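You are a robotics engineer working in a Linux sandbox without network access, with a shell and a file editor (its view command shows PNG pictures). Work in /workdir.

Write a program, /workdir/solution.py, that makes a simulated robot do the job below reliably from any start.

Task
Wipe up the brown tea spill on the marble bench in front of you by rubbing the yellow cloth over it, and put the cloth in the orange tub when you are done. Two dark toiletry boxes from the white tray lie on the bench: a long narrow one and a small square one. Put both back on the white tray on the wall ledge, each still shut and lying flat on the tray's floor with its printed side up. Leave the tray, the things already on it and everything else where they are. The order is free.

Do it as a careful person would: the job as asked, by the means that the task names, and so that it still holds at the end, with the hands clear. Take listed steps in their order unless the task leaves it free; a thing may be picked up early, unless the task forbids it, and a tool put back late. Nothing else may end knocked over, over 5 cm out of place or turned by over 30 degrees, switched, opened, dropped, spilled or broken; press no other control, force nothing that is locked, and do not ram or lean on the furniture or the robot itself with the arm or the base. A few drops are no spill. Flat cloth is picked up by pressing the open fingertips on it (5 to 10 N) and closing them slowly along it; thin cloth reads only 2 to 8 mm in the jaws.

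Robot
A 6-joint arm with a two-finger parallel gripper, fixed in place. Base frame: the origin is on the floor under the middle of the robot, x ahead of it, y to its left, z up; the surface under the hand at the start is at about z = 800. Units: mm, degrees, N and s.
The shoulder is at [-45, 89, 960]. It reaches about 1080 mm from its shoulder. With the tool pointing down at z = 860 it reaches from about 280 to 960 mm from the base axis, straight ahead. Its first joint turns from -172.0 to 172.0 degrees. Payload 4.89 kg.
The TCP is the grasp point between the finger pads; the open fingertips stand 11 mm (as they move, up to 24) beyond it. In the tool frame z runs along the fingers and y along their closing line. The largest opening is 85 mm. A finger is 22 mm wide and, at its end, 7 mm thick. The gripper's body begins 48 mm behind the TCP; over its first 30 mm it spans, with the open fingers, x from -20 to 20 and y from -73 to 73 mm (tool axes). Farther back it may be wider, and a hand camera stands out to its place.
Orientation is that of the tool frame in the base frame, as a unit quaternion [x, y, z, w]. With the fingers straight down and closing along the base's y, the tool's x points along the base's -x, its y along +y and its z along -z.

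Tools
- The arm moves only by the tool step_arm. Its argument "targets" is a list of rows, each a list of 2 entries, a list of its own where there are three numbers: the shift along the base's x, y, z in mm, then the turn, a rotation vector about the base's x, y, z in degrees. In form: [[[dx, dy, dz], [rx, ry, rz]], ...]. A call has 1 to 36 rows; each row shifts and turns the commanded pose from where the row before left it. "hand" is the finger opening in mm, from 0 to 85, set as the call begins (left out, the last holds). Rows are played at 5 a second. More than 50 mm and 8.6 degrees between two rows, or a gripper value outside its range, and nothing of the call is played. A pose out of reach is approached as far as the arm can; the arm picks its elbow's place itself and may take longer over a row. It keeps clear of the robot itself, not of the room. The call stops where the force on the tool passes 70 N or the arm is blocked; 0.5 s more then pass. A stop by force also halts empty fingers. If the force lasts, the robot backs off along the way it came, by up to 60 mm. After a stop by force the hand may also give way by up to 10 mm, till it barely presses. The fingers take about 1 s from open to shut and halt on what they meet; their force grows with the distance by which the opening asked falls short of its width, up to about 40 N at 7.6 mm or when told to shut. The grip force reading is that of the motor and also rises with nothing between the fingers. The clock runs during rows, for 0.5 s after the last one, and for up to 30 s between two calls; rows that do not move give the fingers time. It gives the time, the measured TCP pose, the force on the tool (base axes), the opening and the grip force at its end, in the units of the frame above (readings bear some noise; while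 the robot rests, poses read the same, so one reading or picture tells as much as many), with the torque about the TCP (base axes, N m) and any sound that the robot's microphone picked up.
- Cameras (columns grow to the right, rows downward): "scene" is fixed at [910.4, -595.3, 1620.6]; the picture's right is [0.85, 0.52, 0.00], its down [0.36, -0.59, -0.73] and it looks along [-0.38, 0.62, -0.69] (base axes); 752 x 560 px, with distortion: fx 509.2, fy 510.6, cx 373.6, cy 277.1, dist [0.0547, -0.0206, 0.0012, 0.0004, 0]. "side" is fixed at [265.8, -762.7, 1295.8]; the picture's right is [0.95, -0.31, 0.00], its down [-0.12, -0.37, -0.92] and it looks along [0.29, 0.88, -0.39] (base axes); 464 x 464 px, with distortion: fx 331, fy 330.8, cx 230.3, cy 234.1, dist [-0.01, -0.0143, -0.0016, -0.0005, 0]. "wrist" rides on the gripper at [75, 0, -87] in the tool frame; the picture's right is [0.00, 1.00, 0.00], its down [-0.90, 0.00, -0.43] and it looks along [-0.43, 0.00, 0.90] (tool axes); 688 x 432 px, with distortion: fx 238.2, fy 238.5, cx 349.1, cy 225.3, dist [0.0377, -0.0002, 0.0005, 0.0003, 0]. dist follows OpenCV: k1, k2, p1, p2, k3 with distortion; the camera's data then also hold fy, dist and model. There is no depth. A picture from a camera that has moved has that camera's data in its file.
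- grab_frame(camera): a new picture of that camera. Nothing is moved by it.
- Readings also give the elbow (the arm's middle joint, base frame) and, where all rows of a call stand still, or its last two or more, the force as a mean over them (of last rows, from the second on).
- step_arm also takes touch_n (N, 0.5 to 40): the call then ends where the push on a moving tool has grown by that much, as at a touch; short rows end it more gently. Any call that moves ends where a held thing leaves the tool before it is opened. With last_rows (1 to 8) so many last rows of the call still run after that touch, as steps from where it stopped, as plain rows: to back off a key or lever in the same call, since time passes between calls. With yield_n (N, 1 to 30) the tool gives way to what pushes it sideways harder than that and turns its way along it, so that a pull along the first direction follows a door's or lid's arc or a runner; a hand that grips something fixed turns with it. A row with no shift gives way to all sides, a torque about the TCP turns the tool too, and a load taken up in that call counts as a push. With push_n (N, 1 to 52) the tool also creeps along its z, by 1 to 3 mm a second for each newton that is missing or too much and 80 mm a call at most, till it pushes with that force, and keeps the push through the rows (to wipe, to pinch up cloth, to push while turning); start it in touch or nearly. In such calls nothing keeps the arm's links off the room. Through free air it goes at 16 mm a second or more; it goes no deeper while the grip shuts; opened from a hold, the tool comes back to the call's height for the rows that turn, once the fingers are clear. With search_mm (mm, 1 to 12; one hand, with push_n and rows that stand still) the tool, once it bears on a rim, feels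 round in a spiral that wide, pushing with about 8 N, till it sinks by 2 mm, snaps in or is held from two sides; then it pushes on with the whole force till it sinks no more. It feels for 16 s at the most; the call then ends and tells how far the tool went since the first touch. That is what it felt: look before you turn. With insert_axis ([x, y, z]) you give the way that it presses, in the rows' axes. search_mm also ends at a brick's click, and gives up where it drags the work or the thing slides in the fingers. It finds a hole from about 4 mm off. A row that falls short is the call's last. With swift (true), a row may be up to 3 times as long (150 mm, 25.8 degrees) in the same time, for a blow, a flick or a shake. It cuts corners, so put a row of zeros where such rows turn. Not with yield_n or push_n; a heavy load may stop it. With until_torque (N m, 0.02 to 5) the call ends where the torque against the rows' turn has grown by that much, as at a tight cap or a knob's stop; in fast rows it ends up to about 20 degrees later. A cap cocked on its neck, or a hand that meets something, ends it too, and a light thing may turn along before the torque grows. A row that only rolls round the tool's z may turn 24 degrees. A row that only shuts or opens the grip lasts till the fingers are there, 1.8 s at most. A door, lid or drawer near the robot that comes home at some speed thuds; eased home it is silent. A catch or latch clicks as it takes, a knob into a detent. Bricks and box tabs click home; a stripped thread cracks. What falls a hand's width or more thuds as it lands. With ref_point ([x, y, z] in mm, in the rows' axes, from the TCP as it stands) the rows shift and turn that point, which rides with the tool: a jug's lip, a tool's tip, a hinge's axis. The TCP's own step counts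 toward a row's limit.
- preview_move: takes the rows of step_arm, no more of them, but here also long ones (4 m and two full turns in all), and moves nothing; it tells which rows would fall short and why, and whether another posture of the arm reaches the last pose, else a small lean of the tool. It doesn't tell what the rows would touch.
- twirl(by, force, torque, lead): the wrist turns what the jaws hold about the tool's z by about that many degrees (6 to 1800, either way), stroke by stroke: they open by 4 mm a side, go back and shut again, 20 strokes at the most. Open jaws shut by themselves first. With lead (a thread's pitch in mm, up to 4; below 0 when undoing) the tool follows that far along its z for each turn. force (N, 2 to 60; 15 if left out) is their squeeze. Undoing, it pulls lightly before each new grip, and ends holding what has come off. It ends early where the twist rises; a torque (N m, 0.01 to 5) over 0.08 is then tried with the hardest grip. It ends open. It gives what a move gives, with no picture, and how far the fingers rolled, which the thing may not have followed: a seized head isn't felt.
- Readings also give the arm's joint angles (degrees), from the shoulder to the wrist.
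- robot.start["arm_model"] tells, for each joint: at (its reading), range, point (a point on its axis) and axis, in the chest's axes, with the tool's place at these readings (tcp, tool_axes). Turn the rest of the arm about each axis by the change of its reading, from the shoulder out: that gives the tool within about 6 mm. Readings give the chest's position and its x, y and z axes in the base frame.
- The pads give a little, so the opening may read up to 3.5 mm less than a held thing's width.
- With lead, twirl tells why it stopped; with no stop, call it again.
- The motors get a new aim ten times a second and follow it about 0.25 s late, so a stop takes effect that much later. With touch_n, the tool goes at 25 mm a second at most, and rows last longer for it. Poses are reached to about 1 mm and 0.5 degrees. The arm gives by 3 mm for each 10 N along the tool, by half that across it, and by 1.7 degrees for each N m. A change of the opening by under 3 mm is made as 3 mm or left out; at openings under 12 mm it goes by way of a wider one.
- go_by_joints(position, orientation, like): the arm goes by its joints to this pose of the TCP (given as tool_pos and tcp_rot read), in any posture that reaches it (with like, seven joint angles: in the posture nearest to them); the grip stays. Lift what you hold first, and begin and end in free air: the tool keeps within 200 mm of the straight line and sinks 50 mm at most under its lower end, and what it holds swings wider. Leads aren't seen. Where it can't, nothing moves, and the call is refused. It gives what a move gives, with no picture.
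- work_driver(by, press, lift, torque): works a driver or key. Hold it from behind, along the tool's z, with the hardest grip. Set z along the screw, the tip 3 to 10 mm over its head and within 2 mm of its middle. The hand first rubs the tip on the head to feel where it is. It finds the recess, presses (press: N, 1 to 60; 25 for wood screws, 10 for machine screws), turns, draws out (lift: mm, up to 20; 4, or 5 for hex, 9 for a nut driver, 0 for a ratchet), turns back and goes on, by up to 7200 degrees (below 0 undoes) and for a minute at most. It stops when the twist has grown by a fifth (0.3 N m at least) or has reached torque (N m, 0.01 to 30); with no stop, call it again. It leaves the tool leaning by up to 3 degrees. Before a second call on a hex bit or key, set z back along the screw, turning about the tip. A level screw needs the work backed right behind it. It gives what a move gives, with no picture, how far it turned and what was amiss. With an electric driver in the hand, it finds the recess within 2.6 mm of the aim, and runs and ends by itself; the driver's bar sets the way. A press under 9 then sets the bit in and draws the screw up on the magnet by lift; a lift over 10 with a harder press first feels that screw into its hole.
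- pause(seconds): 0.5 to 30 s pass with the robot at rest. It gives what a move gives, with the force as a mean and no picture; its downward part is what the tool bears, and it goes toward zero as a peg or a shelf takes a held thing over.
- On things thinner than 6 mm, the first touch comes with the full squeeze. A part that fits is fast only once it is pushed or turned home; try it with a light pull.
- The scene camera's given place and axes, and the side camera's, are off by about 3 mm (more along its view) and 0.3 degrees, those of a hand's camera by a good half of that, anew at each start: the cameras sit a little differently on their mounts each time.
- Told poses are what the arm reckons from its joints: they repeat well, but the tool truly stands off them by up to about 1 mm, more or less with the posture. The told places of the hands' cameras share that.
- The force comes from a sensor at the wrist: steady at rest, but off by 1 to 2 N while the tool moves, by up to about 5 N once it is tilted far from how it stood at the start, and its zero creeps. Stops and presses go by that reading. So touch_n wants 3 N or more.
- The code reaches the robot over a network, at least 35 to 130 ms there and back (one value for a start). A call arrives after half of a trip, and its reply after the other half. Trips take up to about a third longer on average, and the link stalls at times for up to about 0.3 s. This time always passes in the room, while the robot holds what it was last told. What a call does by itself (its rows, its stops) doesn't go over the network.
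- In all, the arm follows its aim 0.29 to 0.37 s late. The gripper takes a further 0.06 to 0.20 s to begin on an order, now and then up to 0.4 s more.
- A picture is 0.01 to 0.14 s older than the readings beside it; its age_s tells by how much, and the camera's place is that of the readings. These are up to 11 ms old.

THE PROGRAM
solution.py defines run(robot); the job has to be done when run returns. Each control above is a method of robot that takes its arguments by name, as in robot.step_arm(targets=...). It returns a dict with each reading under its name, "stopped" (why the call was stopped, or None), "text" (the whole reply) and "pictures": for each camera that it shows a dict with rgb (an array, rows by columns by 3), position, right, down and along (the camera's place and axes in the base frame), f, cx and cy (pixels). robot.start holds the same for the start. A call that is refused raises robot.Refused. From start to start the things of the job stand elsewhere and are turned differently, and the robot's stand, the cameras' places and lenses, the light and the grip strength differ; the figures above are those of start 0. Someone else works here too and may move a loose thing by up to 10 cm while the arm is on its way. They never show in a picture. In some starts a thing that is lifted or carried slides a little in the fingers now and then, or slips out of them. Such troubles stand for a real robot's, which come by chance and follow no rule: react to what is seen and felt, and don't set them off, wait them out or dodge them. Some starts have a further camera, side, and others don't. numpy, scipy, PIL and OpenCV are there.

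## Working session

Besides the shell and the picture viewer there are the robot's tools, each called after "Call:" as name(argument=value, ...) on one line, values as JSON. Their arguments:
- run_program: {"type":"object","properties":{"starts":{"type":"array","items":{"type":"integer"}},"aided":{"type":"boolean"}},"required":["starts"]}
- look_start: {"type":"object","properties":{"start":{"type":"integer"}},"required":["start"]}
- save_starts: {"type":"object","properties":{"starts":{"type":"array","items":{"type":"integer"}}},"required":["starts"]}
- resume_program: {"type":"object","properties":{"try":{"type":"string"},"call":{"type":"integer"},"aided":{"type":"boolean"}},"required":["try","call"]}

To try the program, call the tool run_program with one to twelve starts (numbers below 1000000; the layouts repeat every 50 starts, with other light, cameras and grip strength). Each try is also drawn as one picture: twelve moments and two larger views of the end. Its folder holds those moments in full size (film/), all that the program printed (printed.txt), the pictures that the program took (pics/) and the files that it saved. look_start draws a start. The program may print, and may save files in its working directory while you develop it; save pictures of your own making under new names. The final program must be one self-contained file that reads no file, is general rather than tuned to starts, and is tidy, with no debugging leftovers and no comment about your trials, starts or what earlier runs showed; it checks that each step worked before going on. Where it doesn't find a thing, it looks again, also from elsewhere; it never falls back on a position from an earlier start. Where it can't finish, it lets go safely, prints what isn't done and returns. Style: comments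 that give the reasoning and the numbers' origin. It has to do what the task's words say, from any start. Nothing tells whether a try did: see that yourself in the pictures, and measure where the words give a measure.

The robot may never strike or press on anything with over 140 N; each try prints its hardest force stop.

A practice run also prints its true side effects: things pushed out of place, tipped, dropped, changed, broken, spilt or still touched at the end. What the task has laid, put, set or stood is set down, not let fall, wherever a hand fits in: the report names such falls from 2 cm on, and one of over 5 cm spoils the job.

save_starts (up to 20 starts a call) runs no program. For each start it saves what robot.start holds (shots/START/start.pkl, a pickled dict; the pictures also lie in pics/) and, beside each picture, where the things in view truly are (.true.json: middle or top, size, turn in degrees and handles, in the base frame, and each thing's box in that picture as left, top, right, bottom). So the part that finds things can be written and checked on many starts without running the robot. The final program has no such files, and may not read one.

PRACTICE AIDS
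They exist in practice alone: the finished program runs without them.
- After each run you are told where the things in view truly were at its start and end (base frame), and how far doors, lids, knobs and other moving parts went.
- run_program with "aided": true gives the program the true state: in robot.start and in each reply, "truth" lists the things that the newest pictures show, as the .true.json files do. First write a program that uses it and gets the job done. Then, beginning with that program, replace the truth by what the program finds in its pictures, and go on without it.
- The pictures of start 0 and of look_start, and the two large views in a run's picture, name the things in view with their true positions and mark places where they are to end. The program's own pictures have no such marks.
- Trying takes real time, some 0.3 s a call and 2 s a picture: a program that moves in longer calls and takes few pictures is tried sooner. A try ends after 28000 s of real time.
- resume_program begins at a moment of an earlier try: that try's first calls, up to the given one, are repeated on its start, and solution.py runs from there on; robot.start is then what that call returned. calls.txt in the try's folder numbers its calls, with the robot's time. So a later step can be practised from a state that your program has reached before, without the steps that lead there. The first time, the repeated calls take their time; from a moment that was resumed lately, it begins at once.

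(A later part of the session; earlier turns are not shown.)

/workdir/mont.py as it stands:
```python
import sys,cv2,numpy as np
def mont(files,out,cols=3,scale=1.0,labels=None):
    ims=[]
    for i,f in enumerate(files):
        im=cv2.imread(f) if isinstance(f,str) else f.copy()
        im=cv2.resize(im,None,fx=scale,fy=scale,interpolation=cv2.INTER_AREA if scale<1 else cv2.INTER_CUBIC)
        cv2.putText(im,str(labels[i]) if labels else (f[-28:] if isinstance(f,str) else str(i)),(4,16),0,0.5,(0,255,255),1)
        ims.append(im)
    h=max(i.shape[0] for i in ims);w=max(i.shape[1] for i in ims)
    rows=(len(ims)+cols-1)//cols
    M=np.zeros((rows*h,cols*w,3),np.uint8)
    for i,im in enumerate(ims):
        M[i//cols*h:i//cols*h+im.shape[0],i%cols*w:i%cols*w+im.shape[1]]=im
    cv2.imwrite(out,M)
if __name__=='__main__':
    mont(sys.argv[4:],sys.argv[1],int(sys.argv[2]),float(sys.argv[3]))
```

```bash
cd /workdir && for s in 2 3 6 8 9 10; do echo "== $s"; grep -E '^[#!]' runs/006_start$s/log.txt | grep -v '# grip' | cut -c1-190; done | head -150
```

```text
== 2
# tray [0.82, 0.58, 0.29, 0.08]
# tray [0.76, 0.15, 0.56, 0.16]
# tray at Place(xy=([962.5, 123. ]), yaw=91.4) [ 2.3 -0.5  4. ]
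# box long box [ 381.  -102.4  812.4] 90 1 0.84
# print [0, 575, 390]
# box long box [799.2 435.8 813.5] 44 1 0.45
# box long box [768.3 411.4 804. ] 45 2 0.33
# box square box [520.7 -62.5 811.1] 2 2 0.98
# print [33, 413, 563]
# tea left 0
# tub Place(xy=([640, 545]), yaw=135) [572.5 624.7] (Place(xy=([640, 545]), yaw=135), ([583.8, 621.1]))
# cloth in tub 9280 9280
# box long box [381.4 -99.5 807.7] 90 1 0.7
# print [663, 309, 316, 0]
# plan (2, 0, 0) Laying(cost=0.11497128203924106, place=Place(xy=([-6., 32.]), yaw=-7.5), roll=0.0)
# hover [ 1.1  0.6 -1.4] -0.3 1.0
# in hand [1.8 2.4 9.6] [-0.   0.2  0.1] 1.0 (Place(xy=([961.5, 109.5]), yaw=90.10000000000001), 0.8812425059656943)
# touch 1.0904761904762381
# tray [0.91, 0.19, 0.07, 0.14]
# tray at Place(xy=([962., 123.]), yaw=91.6) [ 2.3 -0.5  4. ]
# lies long box [931.2 115.3 810.9] [ 1.  -0.8 -2.1] 10 0.88 15 0
# print [499, 678, 441, 645]
# box square box [521.3 -59.5 806.1] 0 3 0.85
# print [455, 414, 0, 0]
# plan (3, 10, 0) Laying(cost=0.11155117533591762, place=Place(xy=([-78., -20.]), yaw=-97.5), roll=0.0)
# hover [ 1.1 -1.3  0.1] 0.7 1.0
# in hand [-1.   2.4  0.7] [-0.1  0.6 -0. ] 0.0 (Place(xy=([963.5, 124. ]), yaw=92.89999999999999), 0.6492811441421509)
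# touch -0.693402623500674
# tray [0.92, 0.16, 0.11, 0.07]
# tray at Place(xy=([962. , 122.5]), yaw=91.6) [ 2.3 -0.5  4. ]
# lies square box [986.1  45.2 809.1] [ 1.9  0.1 -1.9] 6 0.91 20 2
# print [376, 575, 548, 383]
! All done.
== 3
# tray [0.69, 0.44, 0.18, 0.07]
# tray [0.94, 0.24, 0.5, 0.17]
# tray at Place(xy=([973. , 133.5]), yaw=86.7) [-0.1 -0.   1.4]
# box long box [ 380.6 -100.8  810.4] 90 1 0.91
# print [25, 529, 325]
# box long box [ 379.9 -139.4  798.4] 90 2 0.48
# box long box [ 380.4 -167.3  806.5] 90 3 0.42
# box square box [520.4 -61.5 808.7] 0 1 0.88
# print [193, 415, 518]
# box square box [392.1 -30.6 809.7] 90 2 0.37
# tea left 0
# tub Place(xy=([640, 535]), yaw=132) [597.7 635.5] (Place(xy=([640, 540]), yaw=132), ([616.9, 588.4]))
# cloth in tub 9072 9072
# box long box [ 381.1 -100.6  808.6] 90 1 0.76
# print [534, 326, 417, 0]
# plan (2, 0, 0) Laying(cost=0.19806034567324685, place=Place(xy=([-18.,  40.]), yaw=0.0), roll=0.0)
# hover [-0.   0.7 -0.7] -0.2 1.0
# in hand [ 1.6 -0.1  4.5] [ 0.   0.1 -0.1] 1.0 (Place(xy=([972. , 135.5]), yaw=87.0), 0.8409369896198141)
# touch -1.9095238095237619
# tray [0.95, 0.24, 0.09, 0.14]
# tray at Place(xy=([973.5, 133.5]), yaw=86.4) [-0.1 -0.   1.4]
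# lies long box [932.4 117.1 812.2] [-0.  -0.9 -0.8] 5 0.92 14 1
# print [524, 549, 523, 590]
# box square box [521.2 -61.1 808.1] -1 2 0.93
# print [406, 418, 0, 0]
# box square box [ 713.4 -214.7  820.9] 90 0 0.31
# plan (3, 10, 0) Laying(cost=0.22524001281381562, place=Place(xy=([-66., -20.]), yaw=-90.0), roll=0.0)
# hover [-0.2  0.4 -0.9] 0.7 1.0
# in hand [ 1.6 -0.8  6.2] [ 0.2 -3.8 -0.1] 0.25 (Place(xy=([972.5, 135. ]), yaw=86.80000000000001), 0.6567668914794922)
# touch 6.206597376499303
# tray [0.95, 0.23, 0.07, 0.13]
# tray at Place(xy=([973., 134.]), yaw=86.4) [-0.1 -0.   1.4]
# lies square box [989.8  64.1 809.5] [ 1.  -2.7 -1.5] 3 0.92 27 0
# print [390, 483, 493, 386]
! All done.
== 6
# tray [0.66, 0.48, 0.61, 0.39]
# tray [0.61, 0.46, 0.27, 0.4]
# tray at Place(xy=([952.5,  27.5]), yaw=-3.0) [ 2.6  2.6 -4.4]
# box long box [ 378.6 -201.4  806.8] 90 1 0.96
# print [343, 661, 0]
# box long box [ 377.5 -241.4  788.7] 90 3 0.33
# box long box [187.6 -61.8 826.5] 90 14 0.64
# box square box [ 517.9 -162.1  803.8] 2 3 0.97
# print [245, 577, 0]
# tea left 0
# tub Place(xy=([635, 445]), yaw=135) [579.3 554.8] (Place(xy=([640, 445]), yaw=132), ([600.8, 518.1]))
# cloth in tub 8416 8416
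# box long box [ 379.8 -198.6  810.4] 90 1 0.72
# print [581, 393, 318, 0]
# box long box [ 379.9 -242.7  810.7] 90 1 0.31
# plan (2, 0, 0) Laying(cost=1.0121961508057091, place=Place(xy=([-12., -32.]), yaw=-7.5), roll=0.0)
# hover [ 1.   0.  -1.7] -0.1 1.0
# in hand [0.6 1.9 3.6] [-0.1 -0.2 -0.1] 1.0 (Place(xy=([956.5,  28.5]), yaw=-2.7), 0.9621940120573966)
# touch -1.8095238095238528
# tray [0.86, 0.27, 0.59, 0.27]
# tray at Place(xy=([952.5,  27.5]), yaw=-3.0) [ 2.6  2.6 -4.4]
# lies long box [939.8  -3.6 811.7] [ 0.9  0.3 -1.3] 4 0.87 16 0
# print [666, 629, 765, 541]
# box square box [ 519.8 -158.8  809.1] -1 2 0.88
# print [477, 466, 0, 0]
# plan (3, 20, 0) Laying(cost=0.444897137970927, place=Place(xy=([72., 28.]), yaw=0.0), roll=0.0)
# hover [ 1.  -0.1 -0.2] 0.6 1.0
# in hand [-0.8  1.4  3.5] [-0.1 -9.8 -0.1] 0.25 (Place(xy=([955. ,  27.5]), yaw=-3.0), 0.938219925452923)
# touch 7.160799352783783
# tray [0.25, 0.86, 0.14, 0.18]
# tray at Place(xy=([952.5,  27.5]), yaw=-3.299999999999997) [ 2.6  2.6 -4.4]
# lies square box [1028.6   51.9  810.5] [ 2.6  0.6 -0.5] 4 0.89 20 1
# print [572, 523, 396, 568]
! All done.
== 8
# tray [0.59, 0.42, 0.11, 0.12]
# tray [0.81, 0.14, 0.45, 0.1]
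# tray at Place(xy=([963.5,  15.5]), yaw=101.0) [-0.9  1.6 -0.2]
# box long box [ 378.9 -149.6  811.1] 90 1 0.87
# print [87, 726, 286]
# box square box [ 518.4 -109.8  807.9] 3 6 0.91
# print [590, 601, 64]
# box square box [815.  586.4 808.2] 122 1 0.5
# box square box [377.  -75.1 799.2] -37 68 0.37
# tea left 0
# tub Place(xy=([635, 485]), yaw=132) [578.3 595.4] (Place(xy=([635, 490]), yaw=132), ([591. , 575.7]))
# cloth in tub 9696 9696
# box long box [ 379.6 -150.   810. ] 90 3 0.81
# print [704, 435, 294, 0]
# plan (2, 0, 0) Laying(cost=1.3506509666762054, place=Place(xy=([ 12., -16.]), yaw=-7.5), roll=-7.0)
# hover [ 1.   1.5 -1.7] -0.1 1.0
# in hand [1.1 1.  5.3] [-0.   0.4  0. ] 1.0 (Place(xy=([964. ,  11.5]), yaw=100.4), 0.8331895886045514)
# touch -1.08944586191717
# tray [0.87, 0.12, 0.12, 0.19]
# tray at Place(xy=([963.5,  15.5]), yaw=101.0) [-0.9  1.6 -0.2]
# lies long box [977.2  30.7 811.2] [ 0.3  0.4 -1.8] 12 0.93 19 2
# print [602, 595, 429, 656]
# box square box [ 519.8 -110.2  808.9] 0 3 0.83
# print [506, 442, 0, 0]
# plan (0, 30, 0) Laying(cost=1.064975009611688, place=Place(xy=([78., 36.]), yaw=-90.0), roll=0.0)
# hover [-0.5  1.4 -0.8] 0.3 1.0
# in hand [ 3.9 -0.   4.6] [-0.1 13.8  0. ] 0.0 (Place(xy=([964.5,  15. ]), yaw=100.0), 0.7877053549123365)
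# touch 0.5028819847456134
# tray [0.89, 0.11, 0.12, 0.17]
# tray at Place(xy=([963.,  15.]), yaw=101.3) [-0.9  1.6 -0.2]
# lies square box [912.9  84.5 810. ] [ 0.5  0.1 -1. ] 1 0.89 13 -1
# print [505, 597, 412, 546]
! All done.
== 9
# tray [0.89, 0.56, 0.25, 0.63]
# tray [0.85, 0.19, 0.14, 0.12]
# tray at Place(xy=([905., 108.]), yaw=96.0) [ 0.8  0.1 -1. ]
# box long box [380.5 -99.9 808.8] 90 1 0.9
# print [6, 648, 398]
# box long box [ 379.8 -142.5  795. ] 90 1 0.4
# box square box [520.3 -60.4 807.3] 1 3 1.0
# print [57, 468, 552]
# tea left 0
# tub Place(xy=([640, 545]), yaw=132) [579.7 623.7] (Place(xy=([640, 545]), yaw=132), ([600. , 585.4]))
```

View /workdir/runs/006_start10/film.png

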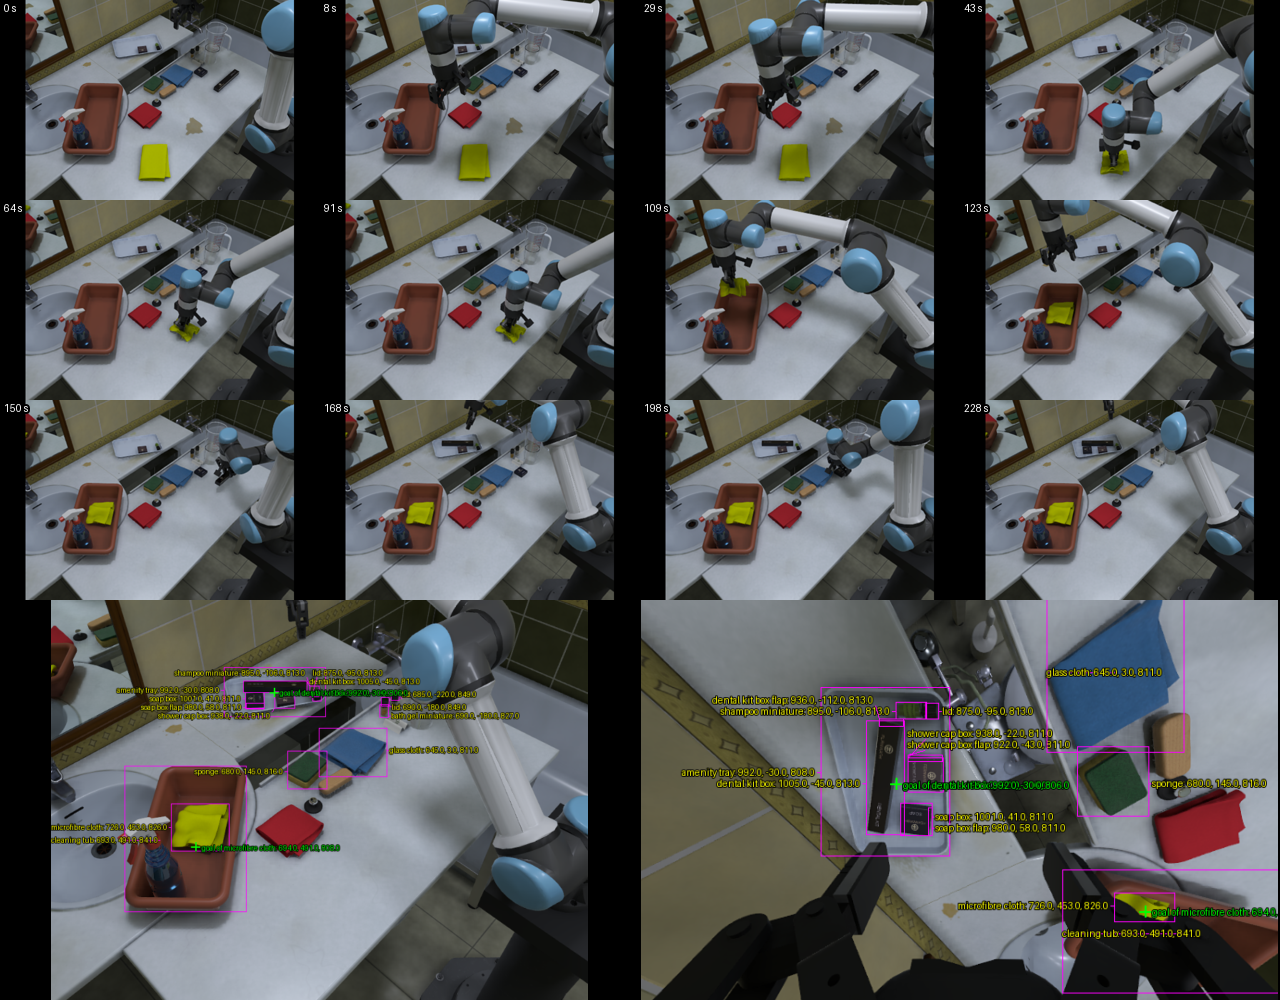

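```bash
cd /workdir && for s in 3 6; do echo "== $s"; grep -v '# grip' runs/006_start$s/log.txt | tail -36 | head -20 | cut -c1-170; ls runs/006_start$s/pics/*wrist.png | tail -7 | head -3; done; python - <<'E'
import glob
from mont import mont
fs=[]
for s in (2,3,6,8):
    f=sorted(glob.glob(f'runs/006_start{s}/pics/*wrist.png'))
    fs+=f[-6:-4]
mont(fs,'v/a.png',2,0.9)
E
```

```text
== 3
4 {'hand': 85} -> 185.1 [558.7, -201.8, 1110.6] [-0.4, 0.7, 0.5] w85.2 f0.0 b83  
look wrist
# box square box [521.2 -61.1 808.1] -1 2 0.93
# print [406, 418, 0, 0]
# box square box [ 713.4 -214.7  820.9] 90 0 0.31
# plan (3, 10, 0) Laying(cost=0.22524001281381562, place=Place(xy=([-66., -20.]), yaw=-90.0), roll=0.0)
14 {'hand': 72.5} -> 191.9 [521.2, -57.6, 994.9] [0.9, -0.1, -0.1] w72.3 f0.1 b116  
6 {} -> 193.9 [521.2, -57.3, 868.8] [0.4, -0.1, -0.5] w72.3 f0.1 b126  
look wrist
# hover [-0.2  0.4 -0.9] 0.7 1.0
9 {'touch_n': 4} -> 196.6 [521.4, -57.6, 824.3] [0.8, 0.3, -0.5] w72.3 f0.1 b129  
4 {'hand': 49} -> 198.5 [521.4, -57.5, 824.4] [0.4, 0.1, 2.3] w52.5 f10.0 b129  
3 {} -> 199.8 [521.0, -56.7, 868.2] [0.2, -0.1, -1.3] w52.8 f11.2 b127  
5 {} -> 201.6 [520.6, -56.9, 995.5] [0.4, 0.2, -1.0] w52.8 f12.2 b116  
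13 {} -> 204.9 [904.7, 61.9, 995.2] [1.1, 0.0, -0.8] w52.8 f12.5 b50  
6 {} -> 206.8 [986.5, 66.1, 872.5] [0.4, -0.5, -1.0] w51.9 f9.7 b30  
look wrist
# in hand [ 1.6 -0.8  6.2] [ 0.2 -3.8 -0.1] 0.25 (Place(xy=([972.5, 135. ]), yaw=86.80000000000001), 0.6567668914794922)
18 {'touch_n': 4} -> 210.8 [986.6, 65.5, 833.9] [0.4, -0.5, -0.2] w51.9 f9.8 b32 stopped in row 16: the force on the tool changed by as much as was asked; the commanded p
# touch 6.206597376499303
runs/006_start3/pics/117_wrist.png
runs/006_start3/pics/121_wrist.png
runs/006_start3/pics/129_wrist.png
== 6
look wrist
4 {'hand': 85} -> 187.2 [557.2, -302.4, 1110.8] [0.4, 1.0, -0.3] w85.3 f0.1 b76  
look wrist
# box square box [ 519.8 -158.8  809.1] -1 2 0.88
# print [477, 466, 0, 0]
# plan (3, 20, 0) Laying(cost=0.444897137970927, place=Place(xy=([72., 28.]), yaw=0.0), roll=0.0)
14 {'hand': 72.5} -> 194.0 [519.1, -152.2, 995.0] [-0.9, -0.4, -0.1] w72.4 f0.0 b117  
5 {} -> 195.8 [519.9, -151.9, 871.7] [-0.9, -0.4, -0.2] w72.4 f0.0 b126  
look wrist
# hover [ 1.  -0.1 -0.2] 0.6 1.0
10 {'touch_n': 4} -> 198.7 [521.0, -151.7, 826.2] [-0.8, 0.5, 0.0] w72.4 f0.1 b128  
4 {'hand': 49} -> 200.7 [520.9, -151.6, 826.4] [-0.8, 0.5, 0.2] w51.9 f9.4 b128  
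4 {} -> 202.3 [520.9, -151.4, 871.4] [-0.4, 0.8, -0.7] w51.9 f9.2 b126  
5 {} -> 204.1 [521.1, -151.5, 994.7] [-0.4, 0.3, -0.8] w51.9 f9.7 b117  
13 {} -> 207.4 [898.7, 45.6, 994.9] [-1.0, -0.4, 0.8] w51.9 f9.5 b65  
7 {} -> 209.6 [1019.2, 52.1, 873.7] [-1.0, -0.5, 0.6] w51.9 f10.1 b34  
look wrist
# in hand [-0.8  1.4  3.5] [-0.1 -9.8 -0.1] 0.25 (Place(xy=([955. ,  27.5]), yaw=-3.0), 0.938219925452923)
18 {'touch_n': 4} -> 213.6 [1019.7, 51.5, 835.8] [-1.1, -0.4, 0.9] w51.9 f9.5 b36 stopped in row 16: the force on the tool changed by as much as was asked; the commanded 
# touch 7.160799352783783
runs/006_start6/pics/118_wrist.png
runs/006_start6/pics/122_wrist.png
runs/006_start6/pics/130_wrist.png
```

View /workdir/v/a.png

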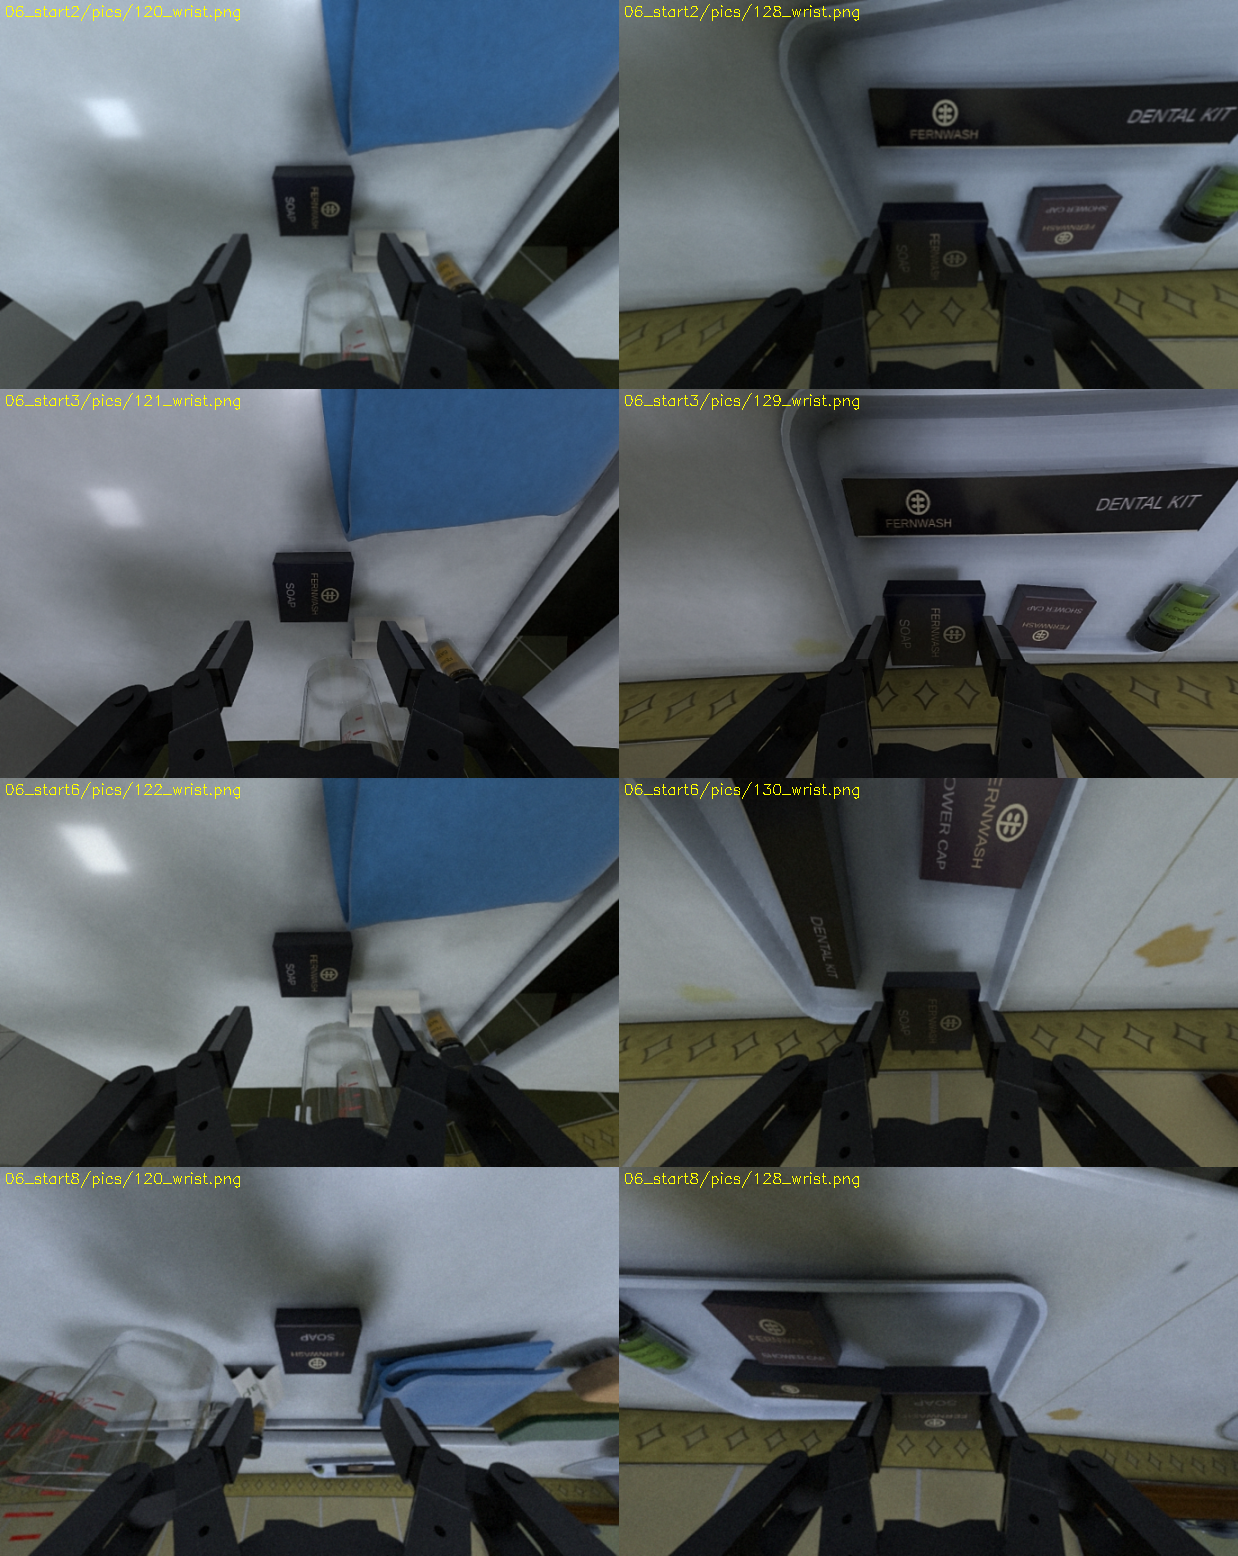

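```bash
cd /workdir && grep -h -B1 '# touch' runs/006_start*/log.txt runs/005*/log.txt | grep -v '^--' | paste - - | sed 's/: the force.*#/ #/' | cut -c1-170; sed -n 125,135p runs/006_start3/calls.txt | cut -c1-400; ls runs/006_start3; grep -h -E "^[0-9]+ \{'hand': (24|49)\}" runs/006_start*/log.txt
```

```text
18 {'touch_n': 4} -> 162.6 [999.3, -50.5, 829.0] [-1.2, -1.2, 0.1] w29.2 f15.5 b34 stopped in row 18 # touch -2.478070570268187
18 {'touch_n': 4} -> 211.7 [995.0, 45.8, 828.0] [-0.6, 0.8, 0.0] w52.9 f9.8 b38 stopped in row 17 # touch -0.6392006472161711
18 {'touch_n': 4} -> 164.4 [931.1, 115.3, 830.2] [-0.9, 0.4, 1.2] w29.2 f15.6 b36 stopped in row 18 # touch 1.0904761904762381
18 {'touch_n': 4} -> 214.6 [981.4, 45.4, 827.0] [-1.2, 1.2, 1.5] w52.4 f9.0 b36 stopped in row 18 # touch -0.693402623500674
18 {'touch_n': 4} -> 161.9 [932.2, 117.5, 827.2] [0.1, -0.4, 1.4] w29.1 f15.8 b36 stopped in row 18 # touch -1.9095238095237619
18 {'touch_n': 4} -> 210.8 [986.6, 65.5, 833.9] [0.4, -0.5, -0.2] w51.9 f9.8 b32 stopped in row 16 # touch 6.206597376499303
18 {'touch_n': 4} -> 163.0 [938.9, -4.0, 827.3] [0.9, 0.0, 1.8] w29.3 f13.5 b36 stopped in row 18 # touch -1.8095238095238528
18 {'touch_n': 4} -> 213.6 [1019.7, 51.5, 835.8] [-1.1, -0.4, 0.9] w51.9 f9.5 b36 stopped in row 16 # touch 7.160799352783783
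18 {'touch_n': 4} -> 167.8 [974.9, 30.2, 827.9] [0.6, -0.2, 1.1] w28.9 f18.4 b33 stopped in row 18 # touch -1.08944586191717
18 {'touch_n': 4} -> 216.4 [903.7, 83.9, 829.4] [1.2, 0.4, 1.8] w53.6 f16.5 b80 stopped in row 18 # touch 0.5028819847456134
18 {'touch_n': 4} -> 158.0 [882.2, 93.4, 828.4] [-0.1, 0.3, 1.2] w29.1 f15.8 b55 stopped in row 18 # touch -0.7095238095238301
18 {'touch_n': 4} -> 206.2 [938.9, 56.6, 825.2] [0.1, 0.0, 1.2] w52.5 f7.2 b36 stopped in row 18 # touch -0.8884615384614563
18 {'touch_n': 4} -> 169.8 [932.9, 73.4, 826.4] [-0.4, 0.4, 1.2] w29.1 f14.6 b38 stopped in row 18 # touch -2.70952380952383
18 {'touch_n': 4} -> 217.5 [886.5, 164.0, 835.4] [0.2, -1.3, 2.0] w53.7 f13.4 b73 stopped in row 16 # touch 6.502881984745613
calls.txt
film
film.png
log.txt
pics
printed.txt
sky1.npy
sky2.npy
solution.py
4 {'hand': 24} -> 147.4 [430.5, -142.8, 826.4] [0.0, 1.3, -0.1] w29.2 f15.4 b143  
4 {'hand': 49} -> 199.8 [569.2, -102.2, 825.4] [0.2, 1.5, 0.4] w52.9 f9.9 b121  
4 {'hand': 24} -> 149.1 [382.5, -99.6, 824.1] [-1.4, 0.4, 6.1] w29.5 f16.3 b147  
4 {'hand': 49} -> 201.7 [523.0, -56.4, 823.6] [-1.6, 0.5, 3.5] w52.4 f9.2 b128  
4 {'hand': 24} -> 146.5 [382.3, -99.4, 824.7] [0.3, -0.4, 0.6] w29.1 f15.7 b147  
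4 {'hand': 49} -> 198.5 [521.4, -57.5, 824.4] [0.4, 0.1, 2.3] w52.5 f10.0 b129  
4 {'hand': 24} -> 149.3 [380.6, -198.4, 824.3] [-0.4, -0.1, -0.1] w29.3 f12.8 b141  
4 {'hand': 49} -> 200.7 [520.9, -151.6, 826.4] [-0.8, 0.5, 0.2] w51.9 f9.4 b128  
4 {'hand': 24} -> 151.0 [380.9, -148.4, 823.8] [0.1, -0.7, 0.8] w28.9 f18.0 b145  
4 {'hand': 49} -> 203.4 [510.4, -109.5, 826.7] [0.6, 1.1, 3.2] w53.6 f16.3 b148  
4 {'hand': 24} -> 143.2 [380.8, -99.0, 825.3] [0.0, 0.7, 0.8] w29.1 f15.4 b147  
4 {'hand': 49} -> 193.5 [521.1, -61.1, 822.2] [0.1, 0.6, 1.3] w52.5 f8.0 b128  
```

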